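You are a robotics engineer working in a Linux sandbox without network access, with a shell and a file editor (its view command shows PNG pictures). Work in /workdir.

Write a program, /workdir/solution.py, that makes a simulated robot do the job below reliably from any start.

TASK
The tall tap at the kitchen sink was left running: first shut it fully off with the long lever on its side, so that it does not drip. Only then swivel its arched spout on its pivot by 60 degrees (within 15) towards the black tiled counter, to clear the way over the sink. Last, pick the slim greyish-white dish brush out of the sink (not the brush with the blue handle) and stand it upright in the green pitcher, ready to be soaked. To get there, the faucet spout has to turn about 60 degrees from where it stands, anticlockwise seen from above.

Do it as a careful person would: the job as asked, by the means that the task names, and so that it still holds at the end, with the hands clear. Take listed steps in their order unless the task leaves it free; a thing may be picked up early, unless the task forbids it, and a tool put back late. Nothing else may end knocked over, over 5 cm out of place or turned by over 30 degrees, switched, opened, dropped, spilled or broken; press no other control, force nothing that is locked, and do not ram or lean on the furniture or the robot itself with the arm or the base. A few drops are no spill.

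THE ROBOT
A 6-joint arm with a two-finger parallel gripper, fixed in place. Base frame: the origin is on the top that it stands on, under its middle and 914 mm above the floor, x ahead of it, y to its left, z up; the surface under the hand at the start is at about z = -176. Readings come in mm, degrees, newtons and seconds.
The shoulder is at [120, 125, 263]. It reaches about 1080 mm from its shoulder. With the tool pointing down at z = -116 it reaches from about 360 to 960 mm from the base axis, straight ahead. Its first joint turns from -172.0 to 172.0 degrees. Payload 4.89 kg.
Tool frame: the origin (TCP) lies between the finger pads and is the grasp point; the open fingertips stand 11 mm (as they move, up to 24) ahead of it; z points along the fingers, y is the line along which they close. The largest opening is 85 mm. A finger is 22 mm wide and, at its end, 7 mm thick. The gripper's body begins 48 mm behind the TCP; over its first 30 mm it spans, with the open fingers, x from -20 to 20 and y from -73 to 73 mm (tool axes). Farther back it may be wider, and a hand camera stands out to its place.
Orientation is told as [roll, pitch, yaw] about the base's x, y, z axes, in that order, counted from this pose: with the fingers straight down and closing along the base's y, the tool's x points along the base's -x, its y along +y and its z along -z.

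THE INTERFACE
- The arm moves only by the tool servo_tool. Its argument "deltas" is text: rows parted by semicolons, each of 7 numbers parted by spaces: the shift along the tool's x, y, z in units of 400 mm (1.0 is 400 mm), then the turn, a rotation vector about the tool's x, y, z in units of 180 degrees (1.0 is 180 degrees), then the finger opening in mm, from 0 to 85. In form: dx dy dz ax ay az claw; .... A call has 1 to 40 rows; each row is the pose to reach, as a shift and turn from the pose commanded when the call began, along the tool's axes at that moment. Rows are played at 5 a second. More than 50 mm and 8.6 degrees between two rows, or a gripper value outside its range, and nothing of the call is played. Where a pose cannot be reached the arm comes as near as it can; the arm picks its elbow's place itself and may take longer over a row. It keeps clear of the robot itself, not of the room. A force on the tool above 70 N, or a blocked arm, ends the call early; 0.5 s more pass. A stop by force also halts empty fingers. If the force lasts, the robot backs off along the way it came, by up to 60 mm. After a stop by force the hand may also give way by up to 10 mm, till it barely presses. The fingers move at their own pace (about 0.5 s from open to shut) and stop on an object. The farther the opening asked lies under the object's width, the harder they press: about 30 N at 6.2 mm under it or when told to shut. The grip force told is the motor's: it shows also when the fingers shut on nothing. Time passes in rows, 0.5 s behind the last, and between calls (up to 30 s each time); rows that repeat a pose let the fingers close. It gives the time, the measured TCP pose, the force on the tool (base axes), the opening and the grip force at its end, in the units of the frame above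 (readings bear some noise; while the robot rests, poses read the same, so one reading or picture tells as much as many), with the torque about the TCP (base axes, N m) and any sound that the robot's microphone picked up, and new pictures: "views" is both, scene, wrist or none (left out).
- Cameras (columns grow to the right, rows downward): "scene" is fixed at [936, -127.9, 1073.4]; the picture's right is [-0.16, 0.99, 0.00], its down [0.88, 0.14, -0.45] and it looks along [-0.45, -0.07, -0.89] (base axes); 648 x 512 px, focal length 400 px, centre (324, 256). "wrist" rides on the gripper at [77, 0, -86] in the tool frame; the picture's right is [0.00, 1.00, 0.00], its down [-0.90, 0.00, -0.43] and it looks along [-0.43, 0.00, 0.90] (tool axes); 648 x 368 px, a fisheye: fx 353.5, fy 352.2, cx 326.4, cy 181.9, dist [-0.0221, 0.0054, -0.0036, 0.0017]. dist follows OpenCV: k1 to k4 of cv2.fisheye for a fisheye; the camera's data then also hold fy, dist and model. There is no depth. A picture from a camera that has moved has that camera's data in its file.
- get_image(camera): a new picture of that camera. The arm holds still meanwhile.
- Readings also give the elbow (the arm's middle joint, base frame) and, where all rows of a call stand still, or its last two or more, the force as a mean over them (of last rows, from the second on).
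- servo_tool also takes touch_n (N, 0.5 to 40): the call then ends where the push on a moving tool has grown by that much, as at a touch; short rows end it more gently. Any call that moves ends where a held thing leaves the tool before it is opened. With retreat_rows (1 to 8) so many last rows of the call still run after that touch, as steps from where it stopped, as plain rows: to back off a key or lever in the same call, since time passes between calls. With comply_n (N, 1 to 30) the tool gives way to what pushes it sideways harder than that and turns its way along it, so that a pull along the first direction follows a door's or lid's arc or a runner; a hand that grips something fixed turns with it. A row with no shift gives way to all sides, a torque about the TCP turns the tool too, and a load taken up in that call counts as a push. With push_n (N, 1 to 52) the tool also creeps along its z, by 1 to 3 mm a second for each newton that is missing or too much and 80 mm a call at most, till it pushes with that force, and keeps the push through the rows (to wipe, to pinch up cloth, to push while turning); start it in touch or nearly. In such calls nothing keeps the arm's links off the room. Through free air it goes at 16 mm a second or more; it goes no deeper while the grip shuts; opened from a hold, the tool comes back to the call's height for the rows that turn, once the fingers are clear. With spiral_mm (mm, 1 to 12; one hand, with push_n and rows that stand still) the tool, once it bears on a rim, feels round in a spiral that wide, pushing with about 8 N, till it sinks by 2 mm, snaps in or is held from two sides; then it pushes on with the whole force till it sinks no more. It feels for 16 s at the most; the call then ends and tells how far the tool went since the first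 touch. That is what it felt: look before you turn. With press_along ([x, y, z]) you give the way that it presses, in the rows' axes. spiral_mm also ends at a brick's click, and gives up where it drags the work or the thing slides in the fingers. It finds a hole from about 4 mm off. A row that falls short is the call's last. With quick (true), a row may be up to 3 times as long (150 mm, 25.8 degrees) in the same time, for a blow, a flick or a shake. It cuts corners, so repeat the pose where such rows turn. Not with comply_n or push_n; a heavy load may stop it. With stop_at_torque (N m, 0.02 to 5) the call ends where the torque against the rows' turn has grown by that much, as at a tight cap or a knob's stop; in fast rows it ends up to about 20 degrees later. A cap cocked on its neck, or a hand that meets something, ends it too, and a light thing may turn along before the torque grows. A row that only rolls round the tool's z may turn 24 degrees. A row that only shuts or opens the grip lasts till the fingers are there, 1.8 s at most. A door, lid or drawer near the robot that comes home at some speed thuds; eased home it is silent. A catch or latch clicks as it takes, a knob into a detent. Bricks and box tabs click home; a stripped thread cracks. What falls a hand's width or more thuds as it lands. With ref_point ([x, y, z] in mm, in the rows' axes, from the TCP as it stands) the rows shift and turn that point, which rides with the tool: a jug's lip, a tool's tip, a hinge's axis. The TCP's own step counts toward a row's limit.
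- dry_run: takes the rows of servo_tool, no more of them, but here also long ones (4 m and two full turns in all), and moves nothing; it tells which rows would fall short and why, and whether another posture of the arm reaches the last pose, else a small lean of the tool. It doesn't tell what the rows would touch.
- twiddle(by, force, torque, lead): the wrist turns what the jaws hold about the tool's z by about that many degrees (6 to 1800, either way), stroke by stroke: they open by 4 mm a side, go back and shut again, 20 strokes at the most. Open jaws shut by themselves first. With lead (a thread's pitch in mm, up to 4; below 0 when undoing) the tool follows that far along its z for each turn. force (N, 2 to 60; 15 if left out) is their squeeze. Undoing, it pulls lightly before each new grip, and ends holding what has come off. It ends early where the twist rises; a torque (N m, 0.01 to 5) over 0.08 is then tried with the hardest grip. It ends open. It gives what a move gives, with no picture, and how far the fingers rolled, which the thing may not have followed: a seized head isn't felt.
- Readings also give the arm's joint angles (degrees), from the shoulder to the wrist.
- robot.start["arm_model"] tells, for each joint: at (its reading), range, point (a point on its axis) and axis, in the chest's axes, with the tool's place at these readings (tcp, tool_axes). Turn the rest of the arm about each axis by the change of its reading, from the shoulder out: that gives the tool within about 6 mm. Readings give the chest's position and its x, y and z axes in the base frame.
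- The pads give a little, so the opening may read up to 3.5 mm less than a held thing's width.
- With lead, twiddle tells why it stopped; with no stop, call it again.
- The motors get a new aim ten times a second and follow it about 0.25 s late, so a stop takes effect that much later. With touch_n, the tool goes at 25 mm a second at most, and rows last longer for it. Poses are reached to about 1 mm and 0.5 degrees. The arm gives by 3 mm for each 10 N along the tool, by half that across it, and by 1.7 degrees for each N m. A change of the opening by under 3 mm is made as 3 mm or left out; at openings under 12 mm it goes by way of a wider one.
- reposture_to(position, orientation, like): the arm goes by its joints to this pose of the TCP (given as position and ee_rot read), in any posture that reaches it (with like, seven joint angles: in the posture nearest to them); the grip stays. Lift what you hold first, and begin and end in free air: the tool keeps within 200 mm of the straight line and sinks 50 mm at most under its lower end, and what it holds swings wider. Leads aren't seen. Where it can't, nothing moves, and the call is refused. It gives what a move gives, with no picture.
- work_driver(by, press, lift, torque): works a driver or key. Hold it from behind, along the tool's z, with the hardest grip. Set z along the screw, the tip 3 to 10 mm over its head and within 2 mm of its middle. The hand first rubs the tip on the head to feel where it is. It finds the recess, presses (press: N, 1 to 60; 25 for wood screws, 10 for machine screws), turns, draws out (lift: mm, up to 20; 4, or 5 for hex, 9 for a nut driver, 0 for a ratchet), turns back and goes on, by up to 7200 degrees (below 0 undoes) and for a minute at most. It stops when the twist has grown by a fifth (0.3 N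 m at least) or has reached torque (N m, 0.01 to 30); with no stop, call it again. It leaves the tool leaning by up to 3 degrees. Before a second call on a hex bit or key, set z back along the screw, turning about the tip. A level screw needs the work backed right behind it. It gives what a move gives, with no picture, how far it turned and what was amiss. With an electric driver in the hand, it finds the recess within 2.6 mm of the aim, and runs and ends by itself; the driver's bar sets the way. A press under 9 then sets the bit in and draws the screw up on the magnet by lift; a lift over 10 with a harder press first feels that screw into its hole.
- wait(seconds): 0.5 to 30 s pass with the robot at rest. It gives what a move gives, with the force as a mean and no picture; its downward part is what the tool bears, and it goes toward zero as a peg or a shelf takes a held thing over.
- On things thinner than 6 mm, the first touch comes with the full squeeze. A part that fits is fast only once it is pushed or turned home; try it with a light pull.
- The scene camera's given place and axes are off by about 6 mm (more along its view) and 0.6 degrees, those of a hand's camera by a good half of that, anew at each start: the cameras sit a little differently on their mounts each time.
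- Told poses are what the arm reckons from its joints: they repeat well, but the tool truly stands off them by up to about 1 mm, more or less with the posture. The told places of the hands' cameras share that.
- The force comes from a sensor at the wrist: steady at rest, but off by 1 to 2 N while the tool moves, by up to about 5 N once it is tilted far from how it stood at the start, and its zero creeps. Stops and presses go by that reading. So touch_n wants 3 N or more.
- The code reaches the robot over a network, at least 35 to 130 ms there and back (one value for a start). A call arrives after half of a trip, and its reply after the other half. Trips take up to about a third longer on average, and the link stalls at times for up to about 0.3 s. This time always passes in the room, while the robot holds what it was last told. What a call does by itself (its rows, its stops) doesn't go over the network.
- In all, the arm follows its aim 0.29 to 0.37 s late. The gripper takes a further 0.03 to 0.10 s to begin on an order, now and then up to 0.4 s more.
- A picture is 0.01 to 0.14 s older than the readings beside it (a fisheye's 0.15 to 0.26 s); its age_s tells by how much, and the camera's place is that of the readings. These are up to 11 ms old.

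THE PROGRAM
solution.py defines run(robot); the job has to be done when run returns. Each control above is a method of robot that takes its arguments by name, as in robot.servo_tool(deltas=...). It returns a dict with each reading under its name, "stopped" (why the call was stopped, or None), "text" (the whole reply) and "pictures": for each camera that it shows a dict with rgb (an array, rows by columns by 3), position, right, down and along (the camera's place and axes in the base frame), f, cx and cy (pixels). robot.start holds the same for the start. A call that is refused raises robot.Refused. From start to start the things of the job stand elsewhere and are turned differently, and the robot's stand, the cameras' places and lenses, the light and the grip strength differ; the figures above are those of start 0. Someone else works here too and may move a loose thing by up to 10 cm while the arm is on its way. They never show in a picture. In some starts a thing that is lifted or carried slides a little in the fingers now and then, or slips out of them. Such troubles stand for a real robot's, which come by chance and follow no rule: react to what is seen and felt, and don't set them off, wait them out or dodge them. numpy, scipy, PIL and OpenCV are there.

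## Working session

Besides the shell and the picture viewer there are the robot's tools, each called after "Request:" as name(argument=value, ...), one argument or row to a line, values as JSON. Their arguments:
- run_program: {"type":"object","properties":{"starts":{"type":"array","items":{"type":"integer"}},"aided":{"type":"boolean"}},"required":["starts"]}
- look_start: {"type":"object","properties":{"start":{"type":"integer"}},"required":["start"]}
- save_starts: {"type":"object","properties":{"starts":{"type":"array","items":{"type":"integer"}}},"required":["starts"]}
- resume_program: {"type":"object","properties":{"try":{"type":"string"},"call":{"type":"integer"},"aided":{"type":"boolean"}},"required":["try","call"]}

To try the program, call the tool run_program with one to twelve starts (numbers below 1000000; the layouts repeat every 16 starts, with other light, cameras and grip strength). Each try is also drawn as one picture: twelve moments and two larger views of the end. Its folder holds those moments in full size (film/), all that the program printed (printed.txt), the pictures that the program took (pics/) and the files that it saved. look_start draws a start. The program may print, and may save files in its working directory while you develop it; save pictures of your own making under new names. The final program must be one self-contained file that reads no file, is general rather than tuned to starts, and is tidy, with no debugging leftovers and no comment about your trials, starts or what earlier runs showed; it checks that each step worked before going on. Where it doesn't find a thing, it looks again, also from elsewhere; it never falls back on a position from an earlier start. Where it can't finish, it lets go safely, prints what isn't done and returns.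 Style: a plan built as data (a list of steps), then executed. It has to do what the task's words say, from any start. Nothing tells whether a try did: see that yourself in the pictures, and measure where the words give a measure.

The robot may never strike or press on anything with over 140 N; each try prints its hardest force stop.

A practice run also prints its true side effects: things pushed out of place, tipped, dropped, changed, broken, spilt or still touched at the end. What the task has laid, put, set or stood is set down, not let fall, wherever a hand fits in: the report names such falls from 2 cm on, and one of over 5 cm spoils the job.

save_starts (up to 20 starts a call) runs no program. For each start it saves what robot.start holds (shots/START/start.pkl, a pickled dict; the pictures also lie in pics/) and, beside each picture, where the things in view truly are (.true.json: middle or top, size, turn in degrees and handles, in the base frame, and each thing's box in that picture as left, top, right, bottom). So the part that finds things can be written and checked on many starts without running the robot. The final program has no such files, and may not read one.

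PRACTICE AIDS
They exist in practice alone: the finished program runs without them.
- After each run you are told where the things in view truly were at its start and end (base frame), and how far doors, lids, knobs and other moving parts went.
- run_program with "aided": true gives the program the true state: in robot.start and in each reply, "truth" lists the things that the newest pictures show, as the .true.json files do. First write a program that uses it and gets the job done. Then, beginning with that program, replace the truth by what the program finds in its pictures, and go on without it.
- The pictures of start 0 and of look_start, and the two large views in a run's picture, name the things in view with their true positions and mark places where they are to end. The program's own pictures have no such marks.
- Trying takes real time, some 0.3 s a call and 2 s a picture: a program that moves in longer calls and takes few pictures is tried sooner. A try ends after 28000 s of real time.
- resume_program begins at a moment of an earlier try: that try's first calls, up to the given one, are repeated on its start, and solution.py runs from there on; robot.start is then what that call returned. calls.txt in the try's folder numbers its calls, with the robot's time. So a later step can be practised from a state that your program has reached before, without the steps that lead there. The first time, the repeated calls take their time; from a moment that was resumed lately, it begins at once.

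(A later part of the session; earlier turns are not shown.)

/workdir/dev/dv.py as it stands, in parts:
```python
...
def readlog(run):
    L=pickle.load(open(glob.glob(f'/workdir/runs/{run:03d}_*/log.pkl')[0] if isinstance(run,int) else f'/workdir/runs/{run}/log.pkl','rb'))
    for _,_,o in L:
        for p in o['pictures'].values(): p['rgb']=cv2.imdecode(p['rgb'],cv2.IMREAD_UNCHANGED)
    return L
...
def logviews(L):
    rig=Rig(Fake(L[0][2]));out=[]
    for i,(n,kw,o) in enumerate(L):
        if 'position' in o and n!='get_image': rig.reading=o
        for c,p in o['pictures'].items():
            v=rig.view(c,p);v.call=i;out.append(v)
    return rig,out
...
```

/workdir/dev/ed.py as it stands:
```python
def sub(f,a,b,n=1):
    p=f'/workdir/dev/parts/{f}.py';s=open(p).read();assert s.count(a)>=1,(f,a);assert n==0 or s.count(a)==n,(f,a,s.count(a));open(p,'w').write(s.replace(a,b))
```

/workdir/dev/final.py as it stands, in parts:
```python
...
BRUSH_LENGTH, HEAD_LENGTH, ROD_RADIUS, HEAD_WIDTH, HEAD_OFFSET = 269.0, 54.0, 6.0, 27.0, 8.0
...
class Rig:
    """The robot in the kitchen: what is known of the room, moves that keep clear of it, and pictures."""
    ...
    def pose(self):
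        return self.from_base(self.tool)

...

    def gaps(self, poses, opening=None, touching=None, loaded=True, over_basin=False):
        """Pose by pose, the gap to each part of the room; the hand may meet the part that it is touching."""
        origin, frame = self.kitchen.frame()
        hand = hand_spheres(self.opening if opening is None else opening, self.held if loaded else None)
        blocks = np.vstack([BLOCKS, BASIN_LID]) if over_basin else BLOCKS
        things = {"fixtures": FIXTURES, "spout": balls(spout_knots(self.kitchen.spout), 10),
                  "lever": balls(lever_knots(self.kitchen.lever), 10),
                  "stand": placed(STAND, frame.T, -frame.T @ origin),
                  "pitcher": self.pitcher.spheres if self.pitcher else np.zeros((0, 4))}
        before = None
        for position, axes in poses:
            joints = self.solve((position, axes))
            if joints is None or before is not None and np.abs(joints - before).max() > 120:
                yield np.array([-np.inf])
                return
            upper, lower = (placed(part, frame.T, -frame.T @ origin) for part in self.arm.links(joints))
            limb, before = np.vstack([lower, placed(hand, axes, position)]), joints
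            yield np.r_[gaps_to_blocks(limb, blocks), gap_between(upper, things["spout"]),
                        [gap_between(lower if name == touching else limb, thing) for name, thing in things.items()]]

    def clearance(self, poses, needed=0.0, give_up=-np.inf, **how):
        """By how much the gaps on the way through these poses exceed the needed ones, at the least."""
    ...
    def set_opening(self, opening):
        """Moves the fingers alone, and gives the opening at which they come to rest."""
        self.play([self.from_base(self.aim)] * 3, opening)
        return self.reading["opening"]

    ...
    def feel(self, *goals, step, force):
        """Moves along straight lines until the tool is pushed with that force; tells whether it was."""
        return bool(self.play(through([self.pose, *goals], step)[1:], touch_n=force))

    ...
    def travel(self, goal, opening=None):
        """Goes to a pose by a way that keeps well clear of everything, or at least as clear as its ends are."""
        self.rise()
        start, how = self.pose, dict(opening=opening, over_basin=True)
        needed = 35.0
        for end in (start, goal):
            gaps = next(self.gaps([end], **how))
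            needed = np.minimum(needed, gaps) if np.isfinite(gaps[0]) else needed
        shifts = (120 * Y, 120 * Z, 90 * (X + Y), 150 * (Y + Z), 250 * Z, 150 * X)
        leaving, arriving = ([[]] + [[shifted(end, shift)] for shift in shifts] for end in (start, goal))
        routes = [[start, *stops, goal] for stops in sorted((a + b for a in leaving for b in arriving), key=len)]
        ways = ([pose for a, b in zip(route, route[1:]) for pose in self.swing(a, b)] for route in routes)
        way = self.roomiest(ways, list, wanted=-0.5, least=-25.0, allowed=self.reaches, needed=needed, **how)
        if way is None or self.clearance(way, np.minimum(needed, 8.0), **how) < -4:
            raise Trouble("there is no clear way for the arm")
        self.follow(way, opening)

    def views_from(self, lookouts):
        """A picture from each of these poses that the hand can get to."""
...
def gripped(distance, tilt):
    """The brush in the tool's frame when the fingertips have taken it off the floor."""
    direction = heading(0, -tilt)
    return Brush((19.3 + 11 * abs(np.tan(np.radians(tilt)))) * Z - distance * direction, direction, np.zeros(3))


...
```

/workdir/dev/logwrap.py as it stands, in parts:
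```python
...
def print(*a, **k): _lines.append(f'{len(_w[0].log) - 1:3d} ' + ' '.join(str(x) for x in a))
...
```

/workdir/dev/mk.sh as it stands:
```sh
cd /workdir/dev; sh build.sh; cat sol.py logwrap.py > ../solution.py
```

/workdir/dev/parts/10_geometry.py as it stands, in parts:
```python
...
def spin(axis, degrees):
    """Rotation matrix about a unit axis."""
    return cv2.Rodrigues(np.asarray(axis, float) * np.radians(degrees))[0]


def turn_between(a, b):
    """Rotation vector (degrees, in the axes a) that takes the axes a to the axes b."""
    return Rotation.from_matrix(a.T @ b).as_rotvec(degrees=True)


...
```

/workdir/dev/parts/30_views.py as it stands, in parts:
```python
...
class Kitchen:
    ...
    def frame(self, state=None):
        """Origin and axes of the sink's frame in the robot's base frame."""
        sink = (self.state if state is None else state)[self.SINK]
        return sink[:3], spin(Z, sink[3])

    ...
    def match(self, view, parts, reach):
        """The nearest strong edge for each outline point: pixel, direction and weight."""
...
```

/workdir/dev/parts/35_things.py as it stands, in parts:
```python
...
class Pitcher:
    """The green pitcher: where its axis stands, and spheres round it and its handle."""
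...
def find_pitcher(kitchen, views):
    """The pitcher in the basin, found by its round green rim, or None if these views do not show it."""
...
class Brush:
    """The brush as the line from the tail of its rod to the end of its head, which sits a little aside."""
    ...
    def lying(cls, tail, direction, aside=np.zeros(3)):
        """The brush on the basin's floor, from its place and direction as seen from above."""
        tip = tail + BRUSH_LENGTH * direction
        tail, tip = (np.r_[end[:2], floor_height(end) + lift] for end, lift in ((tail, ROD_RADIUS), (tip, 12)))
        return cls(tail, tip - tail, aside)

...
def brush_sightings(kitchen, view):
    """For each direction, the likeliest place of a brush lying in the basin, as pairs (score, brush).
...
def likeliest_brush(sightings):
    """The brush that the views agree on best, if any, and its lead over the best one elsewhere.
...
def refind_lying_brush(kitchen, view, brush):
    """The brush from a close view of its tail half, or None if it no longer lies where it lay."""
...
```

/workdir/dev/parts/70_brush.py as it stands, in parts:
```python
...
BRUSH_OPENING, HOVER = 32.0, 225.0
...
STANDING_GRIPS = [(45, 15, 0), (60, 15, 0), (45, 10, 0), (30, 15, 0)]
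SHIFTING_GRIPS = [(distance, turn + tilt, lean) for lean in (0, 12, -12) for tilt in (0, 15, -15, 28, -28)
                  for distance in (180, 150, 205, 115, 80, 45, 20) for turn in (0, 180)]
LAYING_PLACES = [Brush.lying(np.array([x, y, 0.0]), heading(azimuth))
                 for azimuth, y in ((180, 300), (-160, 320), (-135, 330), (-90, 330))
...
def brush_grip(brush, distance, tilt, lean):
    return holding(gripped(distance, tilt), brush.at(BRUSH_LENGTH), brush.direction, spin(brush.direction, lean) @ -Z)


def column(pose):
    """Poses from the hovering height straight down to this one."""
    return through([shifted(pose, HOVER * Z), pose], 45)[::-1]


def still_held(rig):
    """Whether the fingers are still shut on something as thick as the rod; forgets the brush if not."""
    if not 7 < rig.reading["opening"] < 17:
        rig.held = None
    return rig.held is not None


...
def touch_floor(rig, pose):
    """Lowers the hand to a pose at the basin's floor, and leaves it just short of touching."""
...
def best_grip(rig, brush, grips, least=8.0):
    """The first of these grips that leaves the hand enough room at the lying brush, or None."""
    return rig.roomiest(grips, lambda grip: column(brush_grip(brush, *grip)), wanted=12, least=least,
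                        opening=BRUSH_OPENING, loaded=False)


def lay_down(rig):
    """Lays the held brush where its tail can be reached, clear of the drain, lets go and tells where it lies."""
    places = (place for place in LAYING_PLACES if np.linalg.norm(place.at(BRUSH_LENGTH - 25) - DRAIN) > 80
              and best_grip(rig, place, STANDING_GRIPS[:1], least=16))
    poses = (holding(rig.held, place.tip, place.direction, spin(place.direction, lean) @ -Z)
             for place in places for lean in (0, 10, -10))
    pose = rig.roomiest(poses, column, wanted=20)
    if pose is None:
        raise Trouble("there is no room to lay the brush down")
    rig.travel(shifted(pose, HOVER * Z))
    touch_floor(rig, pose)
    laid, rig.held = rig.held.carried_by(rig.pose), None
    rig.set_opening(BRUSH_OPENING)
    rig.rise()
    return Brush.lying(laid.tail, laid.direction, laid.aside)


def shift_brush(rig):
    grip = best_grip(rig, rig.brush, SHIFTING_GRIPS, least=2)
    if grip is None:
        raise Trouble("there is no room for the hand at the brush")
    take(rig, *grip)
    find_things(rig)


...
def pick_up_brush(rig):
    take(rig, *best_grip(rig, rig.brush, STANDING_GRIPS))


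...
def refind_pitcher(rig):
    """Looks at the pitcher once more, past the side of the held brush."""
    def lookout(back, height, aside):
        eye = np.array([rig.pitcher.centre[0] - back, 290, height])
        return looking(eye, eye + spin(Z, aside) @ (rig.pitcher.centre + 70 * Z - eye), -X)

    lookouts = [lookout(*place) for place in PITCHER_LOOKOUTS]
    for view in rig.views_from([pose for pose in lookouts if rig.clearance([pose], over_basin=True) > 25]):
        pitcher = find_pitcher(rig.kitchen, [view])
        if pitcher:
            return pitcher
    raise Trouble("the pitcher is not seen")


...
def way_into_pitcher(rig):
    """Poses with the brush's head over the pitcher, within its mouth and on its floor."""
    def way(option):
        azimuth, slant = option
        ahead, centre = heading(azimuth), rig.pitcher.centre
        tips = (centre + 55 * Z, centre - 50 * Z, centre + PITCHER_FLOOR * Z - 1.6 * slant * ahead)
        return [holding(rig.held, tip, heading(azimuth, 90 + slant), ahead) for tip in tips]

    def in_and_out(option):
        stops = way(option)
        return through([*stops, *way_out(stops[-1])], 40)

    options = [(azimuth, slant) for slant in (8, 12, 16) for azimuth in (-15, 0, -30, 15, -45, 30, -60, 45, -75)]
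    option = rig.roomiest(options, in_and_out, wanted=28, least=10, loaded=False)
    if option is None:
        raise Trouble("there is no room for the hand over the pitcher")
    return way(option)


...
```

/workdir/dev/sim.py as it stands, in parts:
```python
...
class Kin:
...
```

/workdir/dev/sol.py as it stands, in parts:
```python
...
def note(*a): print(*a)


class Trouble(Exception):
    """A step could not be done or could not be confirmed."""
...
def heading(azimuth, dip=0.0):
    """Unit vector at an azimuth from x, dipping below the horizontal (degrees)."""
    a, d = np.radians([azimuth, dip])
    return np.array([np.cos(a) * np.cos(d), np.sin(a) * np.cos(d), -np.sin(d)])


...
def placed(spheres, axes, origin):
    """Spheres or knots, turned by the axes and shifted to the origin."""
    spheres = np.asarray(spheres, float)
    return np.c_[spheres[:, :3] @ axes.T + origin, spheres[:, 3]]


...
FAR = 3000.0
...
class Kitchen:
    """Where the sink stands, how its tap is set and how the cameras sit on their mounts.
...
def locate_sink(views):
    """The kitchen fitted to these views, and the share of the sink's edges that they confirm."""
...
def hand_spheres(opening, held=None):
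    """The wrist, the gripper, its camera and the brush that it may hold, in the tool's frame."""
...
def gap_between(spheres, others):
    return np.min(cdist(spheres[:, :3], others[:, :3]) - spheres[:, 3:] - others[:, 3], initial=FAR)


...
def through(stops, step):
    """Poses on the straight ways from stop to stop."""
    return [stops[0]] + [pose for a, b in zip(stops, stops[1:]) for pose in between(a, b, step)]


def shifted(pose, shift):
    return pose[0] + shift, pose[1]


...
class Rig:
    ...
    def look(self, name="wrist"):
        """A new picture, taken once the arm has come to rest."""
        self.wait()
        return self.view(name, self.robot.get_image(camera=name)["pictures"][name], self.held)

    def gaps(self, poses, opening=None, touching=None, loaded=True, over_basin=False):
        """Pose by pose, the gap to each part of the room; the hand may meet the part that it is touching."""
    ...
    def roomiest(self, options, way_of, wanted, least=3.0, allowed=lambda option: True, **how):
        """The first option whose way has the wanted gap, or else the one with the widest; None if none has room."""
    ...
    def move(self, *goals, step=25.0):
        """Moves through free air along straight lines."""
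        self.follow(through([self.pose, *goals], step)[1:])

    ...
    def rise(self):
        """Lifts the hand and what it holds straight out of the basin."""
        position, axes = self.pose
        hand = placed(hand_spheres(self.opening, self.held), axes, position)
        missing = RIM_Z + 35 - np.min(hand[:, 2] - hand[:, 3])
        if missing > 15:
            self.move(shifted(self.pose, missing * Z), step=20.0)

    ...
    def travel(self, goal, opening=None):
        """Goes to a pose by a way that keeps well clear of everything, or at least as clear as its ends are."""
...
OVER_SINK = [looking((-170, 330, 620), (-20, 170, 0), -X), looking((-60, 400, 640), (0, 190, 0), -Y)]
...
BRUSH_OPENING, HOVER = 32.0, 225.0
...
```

View /workdir/pics/m.png

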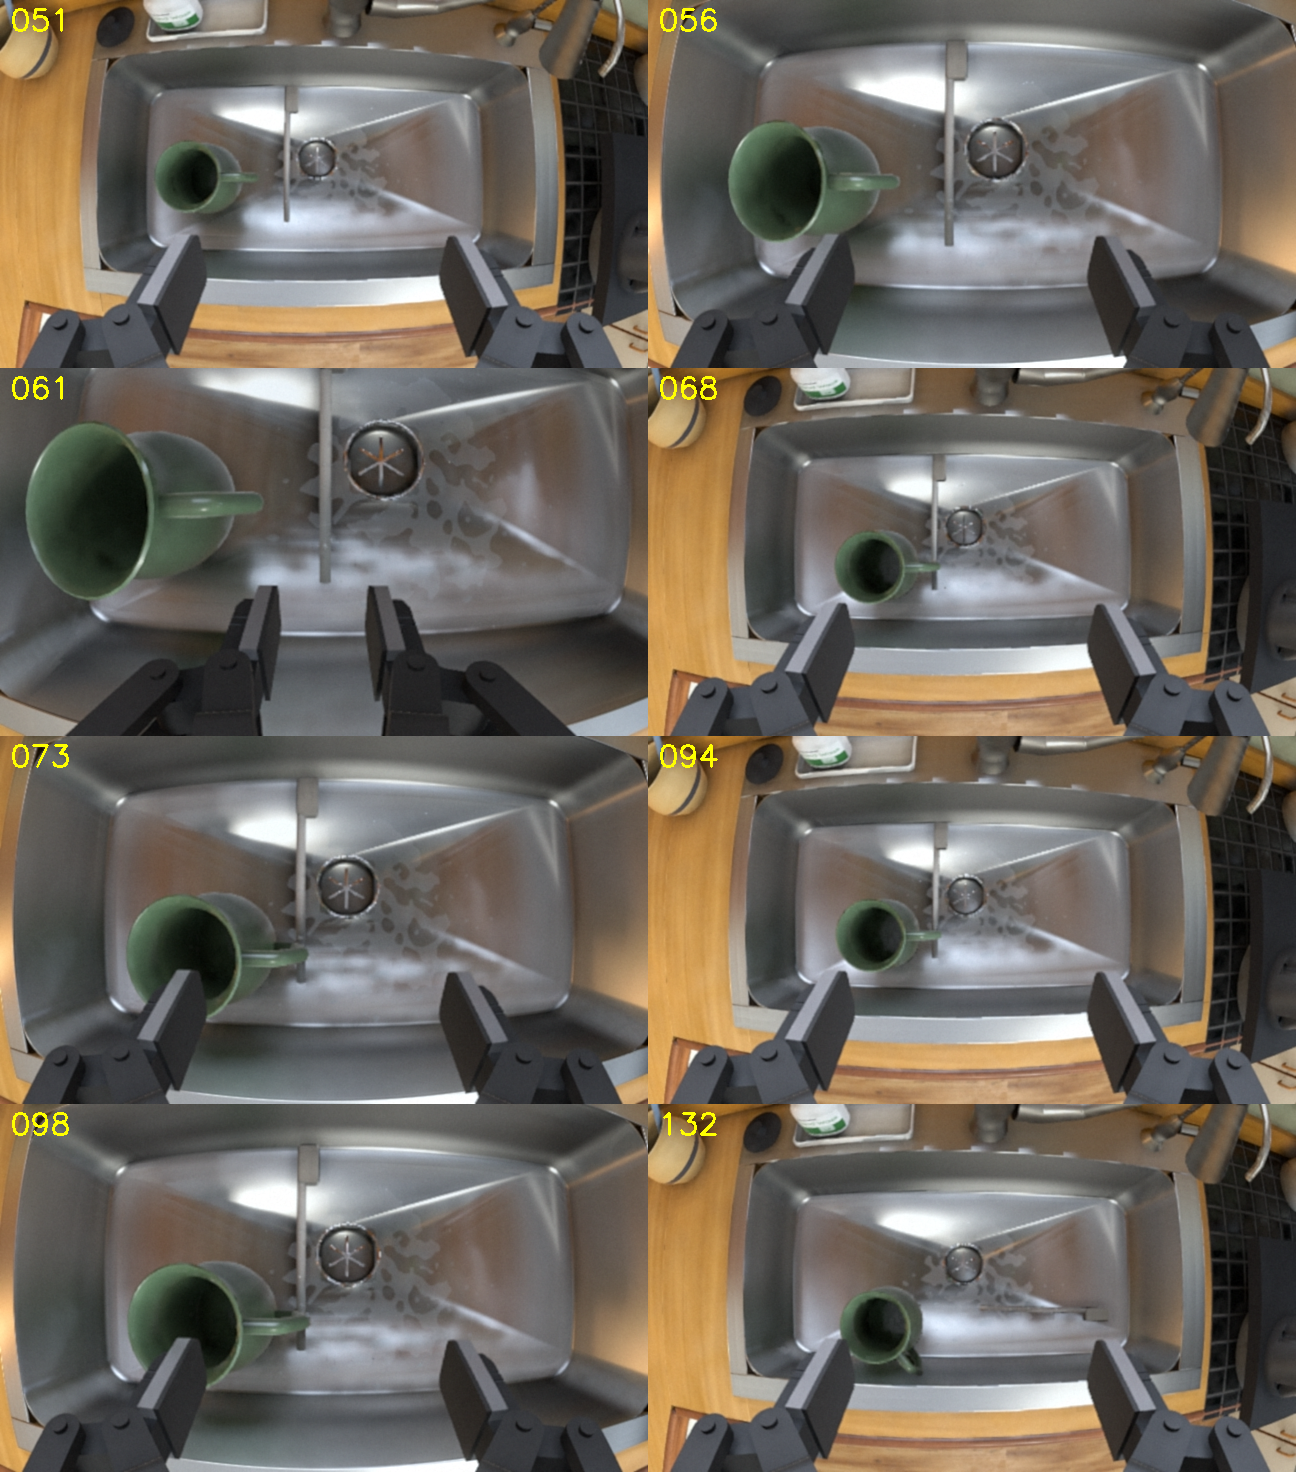

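```bash
cd /workdir/dev; python - <<'E'
from ed import sub
sub('50_motion','''        hand = hand_spheres(self.opening if opening is None else opening, self.held if loaded else None)
''','''        held, nothing = self.held if loaded else None, np.zeros((0, 4))
        hand, load = hand_spheres(self.opening if opening is None else opening, held), held.spheres if held else nothing
''')
sub('50_motion','if self.pitcher else np.zeros((0, 4))}','if self.pitcher else nothing}')
sub('50_motion','''gap_between(upper, things["spout"]),
''','''gap_between(upper, things["spout"]),
                        gap_between(placed(load, axes, position), things["pitcher"]),
''')
sub('70_brush','''def take(rig, distance, tilt, lean):''','''def lift_brush(rig):
    """Lifts the held brush out of the basin; where the pitcher overhangs it, it is first drawn aside."""
    low = shifted(rig.pose, 15 * Z)
    options = [shifted(low, distance * heading(azimuth)) for distance in range(0, 101, 20)
               for azimuth in range(0, 360, 45)]
    aside = rig.roomiest(options, lambda pose: through([low, pose, shifted(pose, HOVER * Z)], 15),
                         wanted=-1, least=-FAR, needed=np.minimum(next(rig.gaps([low])), 15))
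    if aside is None:
        raise Trouble("there is no way up for the brush")
    note('aside', aside[0] - low[0])
    rig.move(low, aside, shifted(aside, 15 * Z), step=8)
    rig.rise()


def take(rig, distance, tilt, lean):''')
sub('70_brush','''    rig.move(shifted(rig.pose, 30 * Z), step=8)
    rig.rise()
''','''    lift_brush(rig)
''')
E
python fin.py; sh mk.sh; cat > probe4.py <<'E'


_plan = make_plan
def make_plan():
    def known(rig):
        rig.kitchen = Kitchen(610, -390, 0, STATE)
    P = _plan()
    return [P[0]._replace(action=refit)] + P[3:]

def refit(rig):
    rig.kitchen = Kitchen(610, -390, 0); rig.kitchen.state[4:6] = 0, 58
    views = []
    for o in OVER_SINK:
        rig.travel(o, 85); views += [rig.look('wrist'), rig.look('scene')]
    rig.kitchen, _ = locate_sink(views); rig.kitchen.state[4:6] = 0, 58; rig.kitchen.prior[4:6] = 0, 58
    rig.agreement = 1
E
cat sol.py probe4.py logwrap.py > ../solution.py; grep -n "def refit" ../solution.py
```

```text
lines 1403 long []
once []
[]
1429:def refit(rig):
```

Request:
resume_program(
  try="024_start4105",
  call=56,
)

```text
start 4105: the program ran to its end; ended at 272 s after 111 calls; force stops 0; side effects: none; picture: runs/025_start4105/film.png
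truly, at the start (base frame, mm): faucet lever middle [517.0, -396.0, 82.0], turned to 45.0 degrees (shut 0.0, open 45.0); faucet spout middle [610.0, -276.0, 315.0], turned to 0.0 degrees (shut 0.0, open 60.0); dish brush middle [692.0, -190.0, -166.0], turned -90.0 degrees; stoneware pitcher middle [824.0, -138.0, -85.0], turned 180.0 degrees; jade plant middle [301.0, -495.0, 492.0], turned -90.0 degrees
truly, at the end (base frame, mm): faucet lever middle [517.0, -390.0, 84.0], turned to 0.0 degrees (shut 0.0, open 45.0); faucet spout middle [513.0, -330.0, 315.0], turned to 58.3 degrees (shut 0.0, open 60.0); dish brush middle [814.0, -119.0, -38.0], turned -31.0 degrees; stoneware pitcher middle [768.0, -105.0, -85.0], turned -179.0 degrees; soap dispenser pump middle [885.0, -400.0, 168.0], slid to -0.0 (shut 0.0, open 13.0); soap dispenser middle [875.0, -400.0, 78.0], turned 180.0 degrees; soap tray middle [830.0, -400.0, 14.0], turned -90.0 degrees; mint plant middle [681.0, -500.0, 412.0], turned -90.0 degrees
truly, parts that move: faucet lever turns from 0 (shut) to 45 (open) degrees: 45 at the start, -0 to 45 on the way, 0 at the end; faucet spout turns from 0 (shut) to 60 (open) degrees: 0 at the start, 0 to 58.3 on the way, 58.3 at the end; drinking water lever turns from 0 (shut) to 60 (open) degrees: 0 at the start, 0 to 0 on the way, 0 at the end; soap dispenser pump slides from 0 (shut) to 13 (open) mm: -0 at the start, -0 to -0 on the way, -0 at the end; sink window right sash turns from 0 (shut) to 40 (open) degrees: 0 at the start, 0 to 0 on the way, 0 at the end
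```

```bash
cd /workdir; cat runs/025_start4105/notes.txt | cut -c1-150 | head -70; cd dev; python - <<'E'
import pickle
L=pickle.load(open('/workdir/runs/025_start4105/log.pkl','rb'))
for i in range(18,45):
    n,kw,o=L[i]
    if n=='dry_run':continue
    print(i,n[:5],kw.get('deltas','').count(';')+1,o.get('position'),o.get('ee_rot'),o.get('opening'),o.get('wrist_force'),(o.get('stopped') or '')[:50])
E
```

```text
  1 roomiest 97 
  7 roomiest 97 
 12 done: find the sink and its tap
 13 roomiest 118 
 16 brush 0.82 [  89.   333.  -173.8] [ -0.  -99.9   3.3] lead 0.46
 16 pitcher 0.75 [177. 284.   0.]
 17 roomiest 82 
 20 brush 0.77 [  89.   333.  -173.8] [ -0.  -99.9   3.3] lead 0.33
 20 pitcher 0.83 [178. 284.   0.]
 20 done: find the brush and the pitcher
 20 roomiest 8 
 20 roomiest 13 (205, 28, 0)
 21 roomiest 0 
 26 floor False True [ 1.2 -3.5  8.9]
 29 make room for the hand at the brush's tail: the brush is not between the fingers
 31 roomiest 11 
 36 brush 0.72 [ 100.5  332.7 -173.8] [  2.6 -99.9   3.3] lead 0.40
 36 pitcher 0.78 [178. 285.   0.]
 37 roomiest 82 
 40 brush 0.76 [ 100.5  334.2 -173.7] [  2.6 -99.9   3.2] lead 0.32
 40 pitcher 0.83 [178. 284.   0.]
 40 done: find the brush and the pitcher
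 40 roomiest 8 
 40 roomiest 14 (180, 15, 0)
 41 roomiest 0 
 48 floor False True [ 0.8  0.5 -5.4]
 50 roomiest -17 
 50 aside [-40.   0.   0.]
 54 roomiest 16 
 54 roomiest 16 
 54 roomiest 16 
 54 roomiest 16 
 54 roomiest 16 
 54 roomiest 16 
 54 roomiest 16 
 54 roomiest 16 
 54 roomiest 16 
 54 roomiest 24 (45, 15, 0)
 54 roomiest 23 
 56 roomiest 1 
 60 floor False True [0.9 0.4 0.9]
 64 roomiest 11 
 67 brush 0.60 [   3.   314.3 -174.7] [-93.7 -34.8   3. ] lead 0.43
 67 pitcher 0.79 [178. 285.   0.]
 68 roomiest 82 
 73 brush 0.57 [   3.   314.3 -174.7] [-93.7 -34.8   3. ] lead 0.39
 73 pitcher 0.85 [178. 285.   0.]
 73 roomiest 30 (45, 15, 0)
 73 done: make room for the hand at the brush's tail
 73 roomiest 30 (45, 15, 0)
 74 roomiest 11 
 77 lying 0.97 0.33 [3.] [-3.5] 6.5
 80 lying 0.95 0.66 [-0.5] [0.5] -9.0
 83 floor False True [-0.7  0.2  0.2]
 85 roomiest 9 
 85 aside [0. 0. 0.]
 89 held 1.00 [16.] [0.2] [-0.5]
 89 done: pick up the brush
 90 roomiest 4 
 93 pitcher 0.87 [179. 285.   0.]
 93 roomiest 36 (-30, 12)
 94 roomiest 10 
 97 held 0.99 [20.] [0.2] [0.]
 97 roomiest 38 (-30, 8)
 98 roomiest 10 
102 seated [-8.9  5.4 -0.9]
104 mouth 0.98 107
104 done: set the brush down in the pitcher
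108 roomiest 55 
111 pitcher 0.77 [180. 286.   0.]
18 servo 9 [672.3, -109.3, 170.5] [0.1, 26.0, 89.9] 85.1 [0.6, 0.7, -1.0] 
19 wait 1 [672.3, -109.2, 170.7] [0.1, 26.0, 89.9] 85.1 [0.5, 0.6, -1.2] 
20 get_i 1 None None None None 
22 servo 7 [700.9, -251.3, 81.7] [0.1, 29.9, 90.1] 32.3 [0.6, 0.9, -1.5] 
23 servo 31 [701.3, -251.8, -63.1] [0.0, 29.9, 90.1] 32.3 [0.5, 1.0, -1.3] 
24 servo 2 [701.2, -251.8, -63.1] [0.0, 29.9, 90.1] 32.3 [0.6, 0.7, -1.2] 
25 servo 16 [701.2, -251.9, -133.1] [0.1, 29.9, 90.1] 32.3 [0.9, 0.9, -1.4] 
26 servo 14 [702.0, -253.7, -134.7] [0.1, 29.9, 90.1] 32.3 [0.6, 0.8, -0.8] stopped in row 5: the force on the tool changed by
27 servo 2 [701.8, -253.6, -132.7] [0.1, 29.9, 90.1] 32.3 [0.7, 0.9, -1.7] 
28 servo 4 [701.9, -253.6, -132.3] [0.0, 29.9, 90.1] 0.0 [0.9, 0.3, -0.5] 
29 servo 4 [701.9, -253.6, -132.3] [0.0, 29.9, 90.1] 32.0 [1.0, 0.9, -1.5] 
30 servo 11 [701.0, -252.8, 64.0] [0.0, 29.9, 90.1] 32.0 [0.6, 0.7, -2.1] 
32 servo 13 [663.6, -89.1, 410.0] [4.1, 26.8, 92.1] 85.1 [0.5, 0.7, -1.1] 
33 wait 1 [663.7, -89.3, 409.8] [4.1, 26.8, 92.1] 85.1 [0.5, 0.7, -1.1] 
34 servo 2 [665.2, -91.2, 410.8] [4.4, 27.2, 91.7] 85.1 [0.7, 1.1, -1.3] 
35 wait 1 [665.1, -91.2, 410.9] [4.4, 27.2, 91.7] 85.1 [0.6, 0.8, -1.3] 
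36 get_i 1 None None None None 
38 servo 9 [672.1, -109.5, 171.1] [-0.1, 25.8, 89.4] 85.1 [0.9, 0.7, -1.0] 
39 wait 1 [672.1, -109.5, 171.3] [0.0, 25.8, 89.4] 85.1 [0.7, 0.7, -1.1] 
40 get_i 1 None None None None 
42 servo 6 [716.6, -231.9, 81.0] [0.1, 17.1, 91.3] 32.3 [0.8, 0.6, -0.6] 
43 wait 1 [716.6, -231.6, 81.1] [0.1, 17.1, 91.2] 32.3 [0.9, 0.8, -0.6] 
44 servo 2 [716.7, -229.6, 80.2] [0.1, 17.1, 91.3] 32.3 [0.8, 0.5, -0.9] 
```

```bash
cd /workdir/dev; cat > u1.py <<'E'
from dv import *
sol.note=lambda *a:None
L=readlog('025_start4105');rig,V=logviews(L)
k,g=locate_sink(V[:6] if V[0].call==0 else V[:4]);k.state[4:6]=0,58;rig.kitchen=k
W=[v for v in V if v.call in (36,40)]
rig.pitcher=find_pitcher(k,W);print(rig.pitcher.centre,len(rig.pitcher.spheres))
S=rig.pitcher.spheres;h=S[np.hypot(*(S[:,:2]-rig.pitcher.centre[:2]).T)>95];print(np.degrees(np.arctan2(*(h[:,:2]-rig.pitcher.centre[:2]).T[::-1])).round().astype(int).tolist()[::3])
b,_=likeliest_brush([brush_sightings(k,v) for v in W])
rig.reading=L[50][2];rig.opening=0;rig.held=gripped(180,15);rig.held.aside=b.aside@rig.pose[1]
low=shifted(rig.pose,15*Z);need=np.minimum(next(rig.gaps([low])),15)
print('start',next(rig.gaps([low])))
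for s in ((0,0),(-20,0),(-40,0),(-60,0),(-80,0),(-28,-28),(-28,28),(-42,42),(-56,56)):
    p=shifted(low,np.r_[s,0]);G=np.array(list(rig.gaps(through([low,p,shifted(p,HOVER*Z)],15))));print(s,G.min(0)[[0,1,9,10,11,12,13,14,15]])
E
python u1.py
```

```text
[178. 285.   0.] 171
[36, 36, 42, 42, 48, 48, 54, 54, 60, 60, 66, 66, 180, 180]
start [ 65.1   8.9 245.1 226.  128.9 140.9 167.  147.  140.4  78.7  16.6  63.1  16.   59.4 299.9  16.6]
(0, 0) [ 65.1   8.9  78.7 -11.3  63.1  16.   59.4 290.3 -11.3]
(-20, 0) [ 65.1   8.9  78.7 -11.1  63.1   7.5  59.4 288.7 -11.1]
(-40, 0) [ 65.1   8.9  78.7  -2.4  53.4  -1.6  59.4 285.4  -2.4]
(-60, 0) [ 65.1   8.9  78.7  16.6  42.7 -11.3  59.4 280.5  16.6]
(-80, 0) [ 65.1   8.9  78.7  16.6  35.5 -21.6  54.6 273.2  16.6]
(-28, -28) [ 65.1 -19.1  71.6 -11.1  42.7 -12.9  41.5 288.7 -11.1]
(-28, 28) [ 37.1   8.9  78.7 -11.7  63.1  16.   59.4 286.4 -11.7]
(-42, 42) [ 23.1   8.9  78.7  -0.9  63.1  16.   59.4 282.7  -8.4]
(-56, 56) [  9.1   8.9  78.7  12.2  63.1  16.   59.4 278.   -7.5]
```

```bash
cd /workdir/dev; python - <<'E'
from ed import sub
import re
s=open('parts/70_brush.py').read()
a=s.index('def lift_brush');b=s.index('def take(')
s=s[:a]+'''def lift_brush(rig):
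    """Lifts the held brush out of the basin; where the pitcher overhangs it, it is first swung or drawn aside."""
    position, axes = low = shifted(rig.pose, 15 * Z)
    shifts = [np.zeros(3)] + [distance * heading(azimuth) for distance in (30, 60) for azimuth in range(0, 360, 45)]
    options = [(position + shift, spin(Z, turn) @ axes) for shift in shifts for turn in (0, 12, -12, 24, -24, 36, -36)]
    aside = rig.roomiest(options, lambda pose: through([low, pose, shifted(pose, HOVER * Z)], 15),
                         wanted=-1, least=-5, needed=np.minimum(next(rig.gaps([low])), 12)) or low
    note('aside', aside[0] - low[0], turn_between(low[1], aside[1]))
    rig.move(low, aside, shifted(aside, 15 * Z), step=8)
    rig.rise()


'''+s[b:]
s=s.replace('(180, 150, 205, 115, 80, 45, 20)','(180, 150, 195, 115, 80, 45, 20)')
open('parts/70_brush.py','w').write(s)
E
python fin.py; sh mk.sh; cat > mc2.py <<'E'
from sim import *
import io,contextlib,multiprocessing as mp
def job(a):
    st,pc,h=a
    fr=lib.frame(st);r=Kin(st,quiet=True);rig=Rig(r);rig.kitchen=Kitchen(fr[0],fr[1],np.degrees(fr[2]));rig.kitchen.state[4:6]=0,58
    log=[];sol.note=lambda *a:log.append(a)
    rig.pitcher=Pitcher(pc,[h-6,h,h+6]);b=Brush.lying(np.r_[89,333,0.],heading(-90),8*heading(180))
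    g=best_grip(rig,b,STANDING_GRIPS) or best_grip(rig,b,SHIFTING_GRIPS,least=2)
    if g is None:return a,'nogrip',None
    pose=brush_grip(b,*g);rig.held=gripped(*g[:2]);rig.held.aside=b.aside@pose[1];rig.opening=0
    Rig.pose=property(lambda s:pose);mv=[];rig.move=lambda *p,**k:mv.append(p);rig.rise=lambda:0
    t=time.time();lift_brush(rig);t=time.time()-t
    low,aside,_=mv[0]
    G=np.array(list(rig.gaps(through([low,aside,shifted(aside,HOVER*Z)],15))))
    return a,g,(aside[0]-low[0],turn_between(low[1],aside[1])[2].round(),G.min().round(),int(G.min(0).argmin()),round(t,1))
if __name__=='__main__':
    rng=np.random.default_rng(1)
    J=[(int(rng.choice([0,0,0,5,6])),(round(rng.uniform(160,215)),round(rng.uniform(115,340))),int(rng.uniform(100,260))) for i in range(120)]
    with mp.Pool(2) as P: out=P.map(job,J,1)
    n=0
    for a,g,x in out:
        if x is None or x[2]<4: print(a,g,x)
        else: n+=1
    print('ok',n,'aside',sum(1 for a,g,x in out if x and (abs(x[1])>1 or np.abs(x[0]).max()>1)),'tmax',max(x[4] for a,g,x in out if x))
E
OMP_NUM_THREADS=1 python mc2.py
```

```text
lines 1401 long []
once []
[]
(5, (162, 234), 173) nogrip None
(6, (163, 259), 236) nogrip None
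(0, (180, 216), 158) nogrip None
(0, (171, 179), 150) nogrip None
(0, (167, 202), 154) nogrip None
(6, (165, 257), 198) nogrip None
(0, (162, 297), 225) nogrip None
(0, (191, 227), 167) nogrip None
(5, (160, 197), 109) nogrip None
(0, (167, 296), 233) nogrip None
(6, (187, 232), 176) nogrip None
(0, (170, 224), 160) nogrip None
(5, (163, 301), 230) nogrip None
ok 107 aside 66 tmax 0.5
```

```bash
cd /workdir/runs; python - <<'E'
import glob,re,numpy as np
n=0
for f in sorted(glob.glob('0[12]*_*/notes.txt')):
    if int(f[:3])<13 or f.startswith('025'):continue
    P=[(int(l.split()[0]),float(l.split()[2]),np.array([float(x) for x in re.findall(r'-?[\d.]+',l.split('[')[1])[:2]])) for l in open(f) if re.match(r' *\d+ pitcher \d',l)]
    P=[p for p in P if p[1]>.5]
    if not P:continue
    n+=1
    for a,b in zip(P,P[1:]):
        if np.linalg.norm(a[2]-b[2])>12:print(f,a,b)
print(n)
E
```

```text
013_start19/notes.txt (34, 0.82, array([226., 221.])) (53, 0.71, array([287., 173.]))
020_start247/notes.txt (76, 0.54, array([198., 316.])) (184, 0.52, array([220., 246.]))
58
```

```bash
cd /workdir/dev; cat sol.py probe4.py logwrap.py > ../solution.py; grep -n "def refit" ../solution.py
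```

```text
1427:def refit(rig):
```

Request:
resume_program(
  try="024_start4105",
  call=56,
)

```text
start 4105: the program ran to its end; ended at 401 s after 191 calls; force stops 0; side effects: jug was pushed out of place; picture: runs/026_start4105/film.png
truly, at the start (base frame, mm): faucet lever middle [517.0, -396.0, 82.0], turned to 45.0 degrees (shut 0.0, open 45.0); faucet spout middle [610.0, -276.0, 315.0], turned to 0.0 degrees (shut 0.0, open 60.0); dish brush middle [692.0, -190.0, -166.0], turned -90.0 degrees; stoneware pitcher middle [824.0, -138.0, -85.0], turned 180.0 degrees; jade plant middle [301.0, -495.0, 492.0], turned -90.0 degrees
truly, at the end (base frame, mm): faucet lever middle [517.0, -390.0, 84.0], turned to 0.0 degrees (shut 0.0, open 45.0); faucet spout middle [513.0, -329.0, 315.0], turned to 57.9 degrees (shut 0.0, open 60.0); dish brush middle [779.0, -87.0, -39.0], turned -15.0 degrees; stoneware pitcher middle [740.0, -62.0, -85.0], turned 130.0 degrees; soap dispenser pump middle [885.0, -400.0, 168.0], slid to -0.0 (shut 0.0, open 13.0)
truly, parts that move: faucet lever turns from 0 (shut) to 45 (open) degrees: 45 at the start, 0 to 45 on the way, 0 at the end; faucet spout turns from 0 (shut) to 60 (open) degrees: 0 at the start, 0 to 57.9 on the way, 57.9 at the end; soap dispenser pump slides from 0 (shut) to 13 (open) mm: -0 at the start, -0 to -0 on the way, -0 at the end; drinking water lever turns from 0 (shut) to 60 (open) degrees: 0 at the start, 0 to 0 on the way, 0 at the end
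```

```bash
cd /workdir; cat runs/026_start4105/notes.txt | cut -c1-150 | uniq | head -70
```

```text
  1 roomiest 97 
  7 roomiest 97 
 12 done: find the sink and its tap
 13 roomiest 118 
 16 brush 0.71 [  89.   333.  -173.8] [ -0.  -99.9   3.3] lead 0.38
 16 pitcher 0.76 [179. 284.   0.]
 17 roomiest 82 
 20 brush 0.77 [  87.5  336.  -173.6] [ -0.  -99.9   3.2] lead 0.33
 20 pitcher 0.84 [179. 284.   0.]
 20 done: find the brush and the pitcher
 20 roomiest 8 
 20 roomiest 13 (195, 28, 12)
 21 roomiest 0 
 27 floor False True [ 0.9  1.2 -1.8]
 29 roomiest -5 
 29 aside [0. 0. 0.] [0. 0. 0.]
 31 roomiest 16 
 31 roomiest 24 (45, 15, 0)
 31 roomiest 16 
 31 roomiest 24 (45, 15, 0)
 31 roomiest 31 
 34 roomiest 4 
 36 !! ser ['stopped in row 22: the held thing left the tool; the commanded pose is now the measured one']
 36 floor True True [ -0.9   1.2 115.5]
 40 roomiest 13 
 43 brush 0.30 [ -28.   313.7 -174.7] [-93.9 -34.1   3.4] lead 0.08
 43 pitcher 0.82 [144. 310.   0.]
 43 stands 0.000
 44 roomiest 82 
 47 brush 0.22 [  83.5  392.8 -170.7] [-99.9  -2.6   2.1] lead 0.00
 47 pitcher 0.76 [142. 309.   0.]
 47 stands 0.000
 48 roomiest 0 
 51 brush 0.21 [  85.4  296.9 -175.6] [-99.8   5.2   2.7] lead 0.00
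 51 pitcher 0.79 [139. 309.   0.]
 51 stands 0.000
 52 roomiest 13 
 55 brush 0.23 [ -55.1  278.6 -176.5] [-97.1  23.3   4.4] lead 0.02
 55 pitcher 0.87 [143. 311.   0.]
 55 stands 0.000
 56 roomiest 80 
 59 brush 0.29 [ -54.   276.8 -176.6] [-97.1  23.3   4.4] lead 0.10
 59 pitcher 0.88 [142. 311.   0.]
 59 stands 0.000
 60 roomiest 93 
 63 brush 0.32 [ -57.9  276.5 -176.6] [-98.2  18.2   4.5] lead 0.11
 63 pitcher 0.81 [146. 309.   0.]
 63 stands 0.000
 63 roomiest 8 
 64 roomiest 138 
 67 brush 0.34 [  84.   390.5 -170.8] [-100.     0.     2.2] lead 0.07
 67 pitcher 0.74 [144. 309.   0.]
 67 stands 0.000
 68 roomiest 82 
 71 brush 0.37 [ -58.1  282.9 -176.3] [-97.7  20.8   4.4] lead 0.12
 71 pitcher 0.72 [144. 310.   0.]
 71 stands 0.000
 72 roomiest 0 
 75 brush 0.37 [ -58.1  282.9 -176.3] [-97.7  20.8   4.4] lead 0.11
 75 pitcher 0.80 [142. 309.   0.]
 75 stands 0.000
 76 roomiest 13 
 79 brush 0.35 [ -58.1  282.9 -176.3] [-97.7  20.8   4.4] lead 0.11
 79 pitcher 0.87 [143. 310.   0.]
 79 stands 0.000
 80 roomiest 81 
 83 brush 0.40 [ -58.1  282.9 -176.3] [-97.7  20.8   4.4] lead 0.19
 83 pitcher 0.86 [142. 311.   0.]
 83 stands 0.000
 83 done: find the brush and the pitcher
```

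```bash
cd /workdir/dev; grep -n "loaded" parts/*.py; python - <<'E'
from ed import sub
sub('50_motion','touching=None, loaded=True, over_basin=False):','touching=None, load=None, over_basin=False):')
sub('50_motion','''        held, nothing = self.held if loaded else None, np.zeros((0, 4))
        hand, load = hand_spheres(self.opening if opening is None else opening, held), held.spheres if held else nothing
''','''        hand, nothing = hand_spheres(self.opening if opening is None else opening, load), np.zeros((0, 4))
        brush = load.spheres if load else nothing
''')
sub('50_motion','gap_between(placed(load, axes, position), things["pitcher"]),','gap_between(placed(brush, axes, position), things["pitcher"]),')
sub('50_motion','dict(opening=opening, over_basin=True)','dict(opening=opening, load=self.held, over_basin=True)')
s=open('parts/70_brush.py').read()
a=s.index('def lift_brush');b=s.index('def lay_down(')
s=s[:a]+'''def way_up(pose, shift, turn):
    """The stops on the way from a grip on the floor: a little up, aside by a shift and a turn, and out."""
    position, axes = low = shifted(pose, 15 * Z)
    aside = position + shift, spin(Z, turn) @ axes
    return [low, aside, shifted(aside, HOVER * Z)]


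def best_swerve(rig, brush, grip):
    """The first swerve that lets the gripped brush rise clear of the pitcher's handle, or None."""
    pose, how = brush_grip(brush, *grip), dict(opening=2 * ROD_RADIUS, load=gripped(*grip[:2]))
    return rig.roomiest(SWERVES, lambda swerve: through(way_up(pose, *swerve), 15), wanted=-1, least=-4,
                        needed=np.minimum(next(rig.gaps([pose], **how)), 12), **how)


def best_grip(rig, brush, grips, least=8.0):
    """The first of these grips that leaves the hand enough room at the lying brush and a way up, or None."""
    return rig.roomiest(grips, lambda grip: column(brush_grip(brush, *grip)), wanted=12, least=least,
                        allowed=lambda grip: best_swerve(rig, brush, grip), opening=BRUSH_OPENING)


def take(rig, grip):
    """Takes the lying brush with that grip and lifts it out of the basin."""
    (distance, tilt, _), swerve = grip, best_swerve(rig, rig.brush, grip)
    note('swerve', swerve)
    rig.travel(shifted(brush_grip(rig.brush, *grip), HOVER * Z), BRUSH_OPENING)
    for height in (80, 0):
        if distance < 100 and abs(tilt) < 90:
            rig.brush = refind_lying_brush(rig.kitchen, rig.look(), rig.brush)
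        if rig.brush is None:
            raise Trouble("the brush no longer lies where it was seen")
        pose = brush_grip(rig.brush, *grip)
        if rig.feel(shifted(pose, 80 * Z), step=5, force=5) or not height and not touch_floor(rig, pose):
            raise Trouble("the hand met something on its way to the brush")
    rig.held = gripped(distance, tilt)
    rig.held.aside, rig.brush = rig.brush.aside @ rig.pose[1], None
    rig.set_opening(0)
    if not still_held(rig):
        rig.set_opening(BRUSH_OPENING)
        raise Trouble("the brush is not between the fingers")
    low, aside, _ = way_up(rig.pose, *swerve)
    rig.move(low, aside, shifted(aside, 15 * Z), step=8)
    rig.rise()


'''+s[b:]
open('parts/70_brush.py','w').write(s)
sub('70_brush','pose = rig.roomiest(poses, column, wanted=20)','pose = rig.roomiest(poses, column, wanted=20, load=rig.held)')
sub('70_brush','    take(rig, *grip)\n','    take(rig, grip)\n')
sub('70_brush','take(rig, *best_grip(rig, rig.brush, STANDING_GRIPS))','take(rig, best_grip(rig, rig.brush, STANDING_GRIPS))')
sub('70_brush','''    for view in rig.views_from([pose for pose in lookouts if rig.clearance([pose], over_basin=True) > 25]):''','''    lookouts = [pose for pose in lookouts if rig.clearance([pose], load=rig.held, over_basin=True) > 25]
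    for view in rig.views_from(lookouts):''')
sub('70_brush','wanted=28, least=10, loaded=False)','wanted=28, least=10)')
sub('70_brush','''LAYING_PLACES = [''','''# A swerve is the shift and the turn by which the gripped brush is brought out from under the pitcher's handle.
SWERVES = [(distance * heading(azimuth), turn) for distance in (0, 30, 60)
           for azimuth in (range(0, 360, 45) if distance else [0]) for turn in (0, 12, -12, 24, -24, 36, -36)]
LAYING_PLACES = [''')
E
grep -n "loaded\|clearance(\|roomiest(\|\.gaps(" parts/*.py | cut -c1-170; python fin.py; sh mk.sh
cat > mc2.py <<'E'
from sim import *
import io,contextlib,multiprocessing as mp
def job(a):
    st,pc,h=a
    fr=lib.frame(st);r=Kin(st,quiet=True);rig=Rig(r);rig.kitchen=Kitchen(fr[0],fr[1],np.degrees(fr[2]));rig.kitchen.state[4:6]=0,58
    log=[];sol.note=lambda *a:log.append(a)
    rig.pitcher=Pitcher(pc,[h-6,h,h+6]);b=Brush.lying(np.r_[89,333,0.],heading(-90),8*heading(180))
    t=time.time();g=best_grip(rig,b,STANDING_GRIPS) or best_grip(rig,b,SHIFTING_GRIPS,least=2);t=round(time.time()-t,1)
    if g is None:return a,None,None,t
    return a,g,best_swerve(rig,b,g),t
if __name__=='__main__':
    rng=np.random.default_rng(1)
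    J=[(0,(179,284),180)]+[(int(rng.choice([0,0,0,5,6])),(round(rng.uniform(160,215)),round(rng.uniform(115,340))),int(rng.uniform(100,260))) for i in range(120)]
    with mp.Pool(2) as P: out=P.map(job,J,1)
    print(out[0])
    for x in out:
        if x[1] is None or x[3]>3: print(x)
    print('ok',sum(1 for x in out if x[1]),'aside',sum(1 for x in out if x[1] and (x[2][1] or x[2][0].any())))
E
OMP_NUM_THREADS=1 python mc2.py
```

```text
parts/50_motion.py:93:    def gaps(self, poses, opening=None, touching=None, loaded=True, over_basin=False):
parts/50_motion.py:96:        held, nothing = self.held if loaded else None, np.zeros((0, 4))
parts/70_brush.py:110:                        opening=BRUSH_OPENING, loaded=False)
parts/70_brush.py:187:    option = rig.roomiest(options, in_and_out, wanted=28, least=10, loaded=False)
parts/50_motion.py:115:    def clearance(self, poses, needed=0.0, give_up=-np.inf, **how):
parts/50_motion.py:118:        for gaps in self.gaps(poses, **how):
parts/50_motion.py:124:    def roomiest(self, options, way_of, wanted, least=3.0, allowed=lambda option: True, **how):
parts/50_motion.py:128:            gap = self.clearance(way_of(option), give_up=widest, **how)
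parts/50_motion.py:218:            gaps = next(self.gaps([end], **how))
parts/50_motion.py:224:        way = self.roomiest(ways, list, wanted=-0.5, least=-25.0, allowed=self.reaches, needed=needed, **how)
parts/50_motion.py:225:        if way is None or self.clearance(way, np.minimum(needed, 8.0), **how) < -4:
parts/60_tap.py:98:    fingers = rig.roomiest(options, way, wanted=30, opening=44, touching="lever")
parts/60_tap.py:139:    option = rig.roomiest(options, way, wanted=40, opening=50, touching="spout")
parts/70_brush.py:88:    return rig.roomiest(SWERVES, lambda swerve: through(way_up(pose, *swerve), 15), wanted=-1, least=-4,
parts/70_brush.py:89:                        needed=np.minimum(next(rig.gaps([pose], **how)), 12), **how)
parts/70_brush.py:94:    return rig.roomiest(grips, lambda grip: column(brush_grip(brush, *grip)), wanted=12, least=least,
parts/70_brush.py:128:    pose = rig.roomiest(poses, column, wanted=20, load=rig.held)
parts/70_brush.py:171:    lookouts = [pose for pose in lookouts if rig.clearance([pose], load=rig.held, over_basin=True) > 25]
parts/70_brush.py:197:    option = rig.roomiest(options, in_and_out, wanted=28, least=10)
lines 1411 long []
once []
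[]
((0, (179, 284), 180), (195, 15, -12), (array([ 0.,  0., -0.]), 24), 2.2)
((5, (162, 234), 173), None, None, 0.3)
((6, (163, 259), 236), None, None, 0.3)
((0, (180, 216), 158), None, None, 0.3)
((0, (171, 179), 150), None, None, 0.3)
((0, (161, 133), 134), None, None, 3.0)
((0, (167, 202), 154), None, None, 0.3)
((6, (165, 257), 198), None, None, 0.3)
((0, (162, 297), 225), None, None, 0.3)
((6, (161, 130), 254), None, None, 11.6)
((0, (191, 227), 167), None, None, 0.3)
((5, (160, 197), 109), None, None, 0.3)
((0, (167, 296), 233), None, None, 0.3)
((6, (187, 232), 176), None, None, 0.3)
((0, (170, 224), 160), None, None, 0.3)
((5, (163, 301), 230), None, None, 0.3)
ok 106 aside 65
```

```bash
cd /workdir/dev; cat sol.py probe4.py logwrap.py > ../solution.py; grep -n "def refit" ../solution.py
```

```text
1437:def refit(rig):
```

Request:
resume_program(
  try="024_start4105",
  call=56,
)

```text
start 4105: the program ran to its end; ended at 236 s after 86 calls; force stops 0; side effects: none; picture: runs/027_start4105/film.png
truly, at the start (base frame, mm): faucet lever middle [517.0, -396.0, 82.0], turned to 45.0 degrees (shut 0.0, open 45.0); faucet spout middle [610.0, -276.0, 315.0], turned to 0.0 degrees (shut 0.0, open 60.0); dish brush middle [692.0, -190.0, -166.0], turned -90.0 degrees; stoneware pitcher middle [824.0, -138.0, -85.0], turned 180.0 degrees; jade plant middle [301.0, -495.0, 492.0], turned -90.0 degrees
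truly, at the end (base frame, mm): faucet lever middle [517.0, -390.0, 84.0], turned to 0.0 degrees (shut 0.0, open 45.0); faucet spout middle [513.0, -329.0, 315.0], turned to 57.9 degrees (shut 0.0, open 60.0); dish brush middle [813.0, -119.0, -38.0], turned -29.0 degrees; stoneware pitcher middle [768.0, -105.0, -85.0], turned -179.0 degrees; soap dispenser pump middle [885.0, -400.0, 168.0], slid to -0.0 (shut 0.0, open 13.0); soap dispenser middle [875.0, -400.0, 78.0], turned 180.0 degrees; soap tray middle [830.0, -400.0, 14.0], turned -90.0 degrees; mint plant middle [681.0, -500.0, 412.0], turned -90.0 degrees
truly, parts that move: faucet lever turns from 0 (shut) to 45 (open) degrees: 45 at the start, 0 to 45 on the way, 0 at the end; faucet spout turns from 0 (shut) to 60 (open) degrees: 0 at the start, 0 to 57.9 on the way, 57.9 at the end; soap dispenser pump slides from 0 (shut) to 13 (open) mm: -0 at the start, -0 to -0 on the way, -0 at the end; drinking water lever turns from 0 (shut) to 60 (open) degrees: 0 at the start, 0 to 0 on the way, 0 at the end
```

```bash
cd /workdir; cat runs/027_start4105/notes.txt | cut -c1-150 | grep -v roomiest | head -70
```

```text
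 12 done: find the sink and its tap
 16 brush 0.80 [  89.   334.5 -173.7] [ -0.  -99.9   3.2] lead 0.45
 16 pitcher 0.81 [179. 286.   0.]
 20 brush 0.78 [  89.   334.5 -173.7] [ -0.  -99.9   3.2] lead 0.31
 20 pitcher 0.86 [179. 286.   0.]
 20 done: find the brush and the pitcher
 20 swerve (array([ 0.,  0., -0.]), 24)
 26 floor False True [ 0.6 -2.  -2. ]
 35 floor False True [-0.2  0.1  8.6]
 42 brush 0.57 [   2.3  313.9 -174.7] [-93.8 -34.4   3.1] lead 0.42
 42 pitcher 0.80 [179. 286.   0.]
 46 brush 0.58 [   2.3  313.9 -174.7] [-93.8 -34.4   3.1] lead 0.39
 46 pitcher 0.86 [179. 286.   0.]
 46 done: make room for the hand at the brush's tail
 46 swerve (array([ 0.,  0., -0.]), 0)
 50 lying 0.93 0.31 [4.5] [-2.] 5.5
 53 lying 0.93 0.56 [0.] [0.] -8.5
 56 floor False True [-0.1 -0.   0.1]
 62 held 1.00 [16.] [0.2] [-0.5]
 62 done: pick up the brush
 66 pitcher 0.89 [180. 286.   0.]
 70 held 1.00 [12.] [0.2] [0.]
 77 seated [-21.7   9.8  -0.1]
 79 mouth 1.00 97
 79 done: set the brush down in the pitcher
 86 pitcher 0.73 [182. 286.   0.]
 86 stands 0.097
 86 done: leave the brush standing in the pitcher
```

```bash
cd /workdir/dev; python fin.py; cp final.py ../solution.py; OMP_NUM_THREADS=1 python mc.py 2 6 "[(-610,390,0),(-610,390,45),(-560,339,45)]"; grep -c "note(\|pickle\|refit" ../solution.py; md5sum ../solution.py
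```

```text
lines 1411 long []
once []
[]
(-610, 390, 0) 6 / 6 shifted 2
(-610, 390, 45) 6 / 6 shifted 2
(-560, 339, 45) 6 / 6 shifted 0
0
c4a45aa5d94e13721cf88ce352fe55ee  ../solution.py
```

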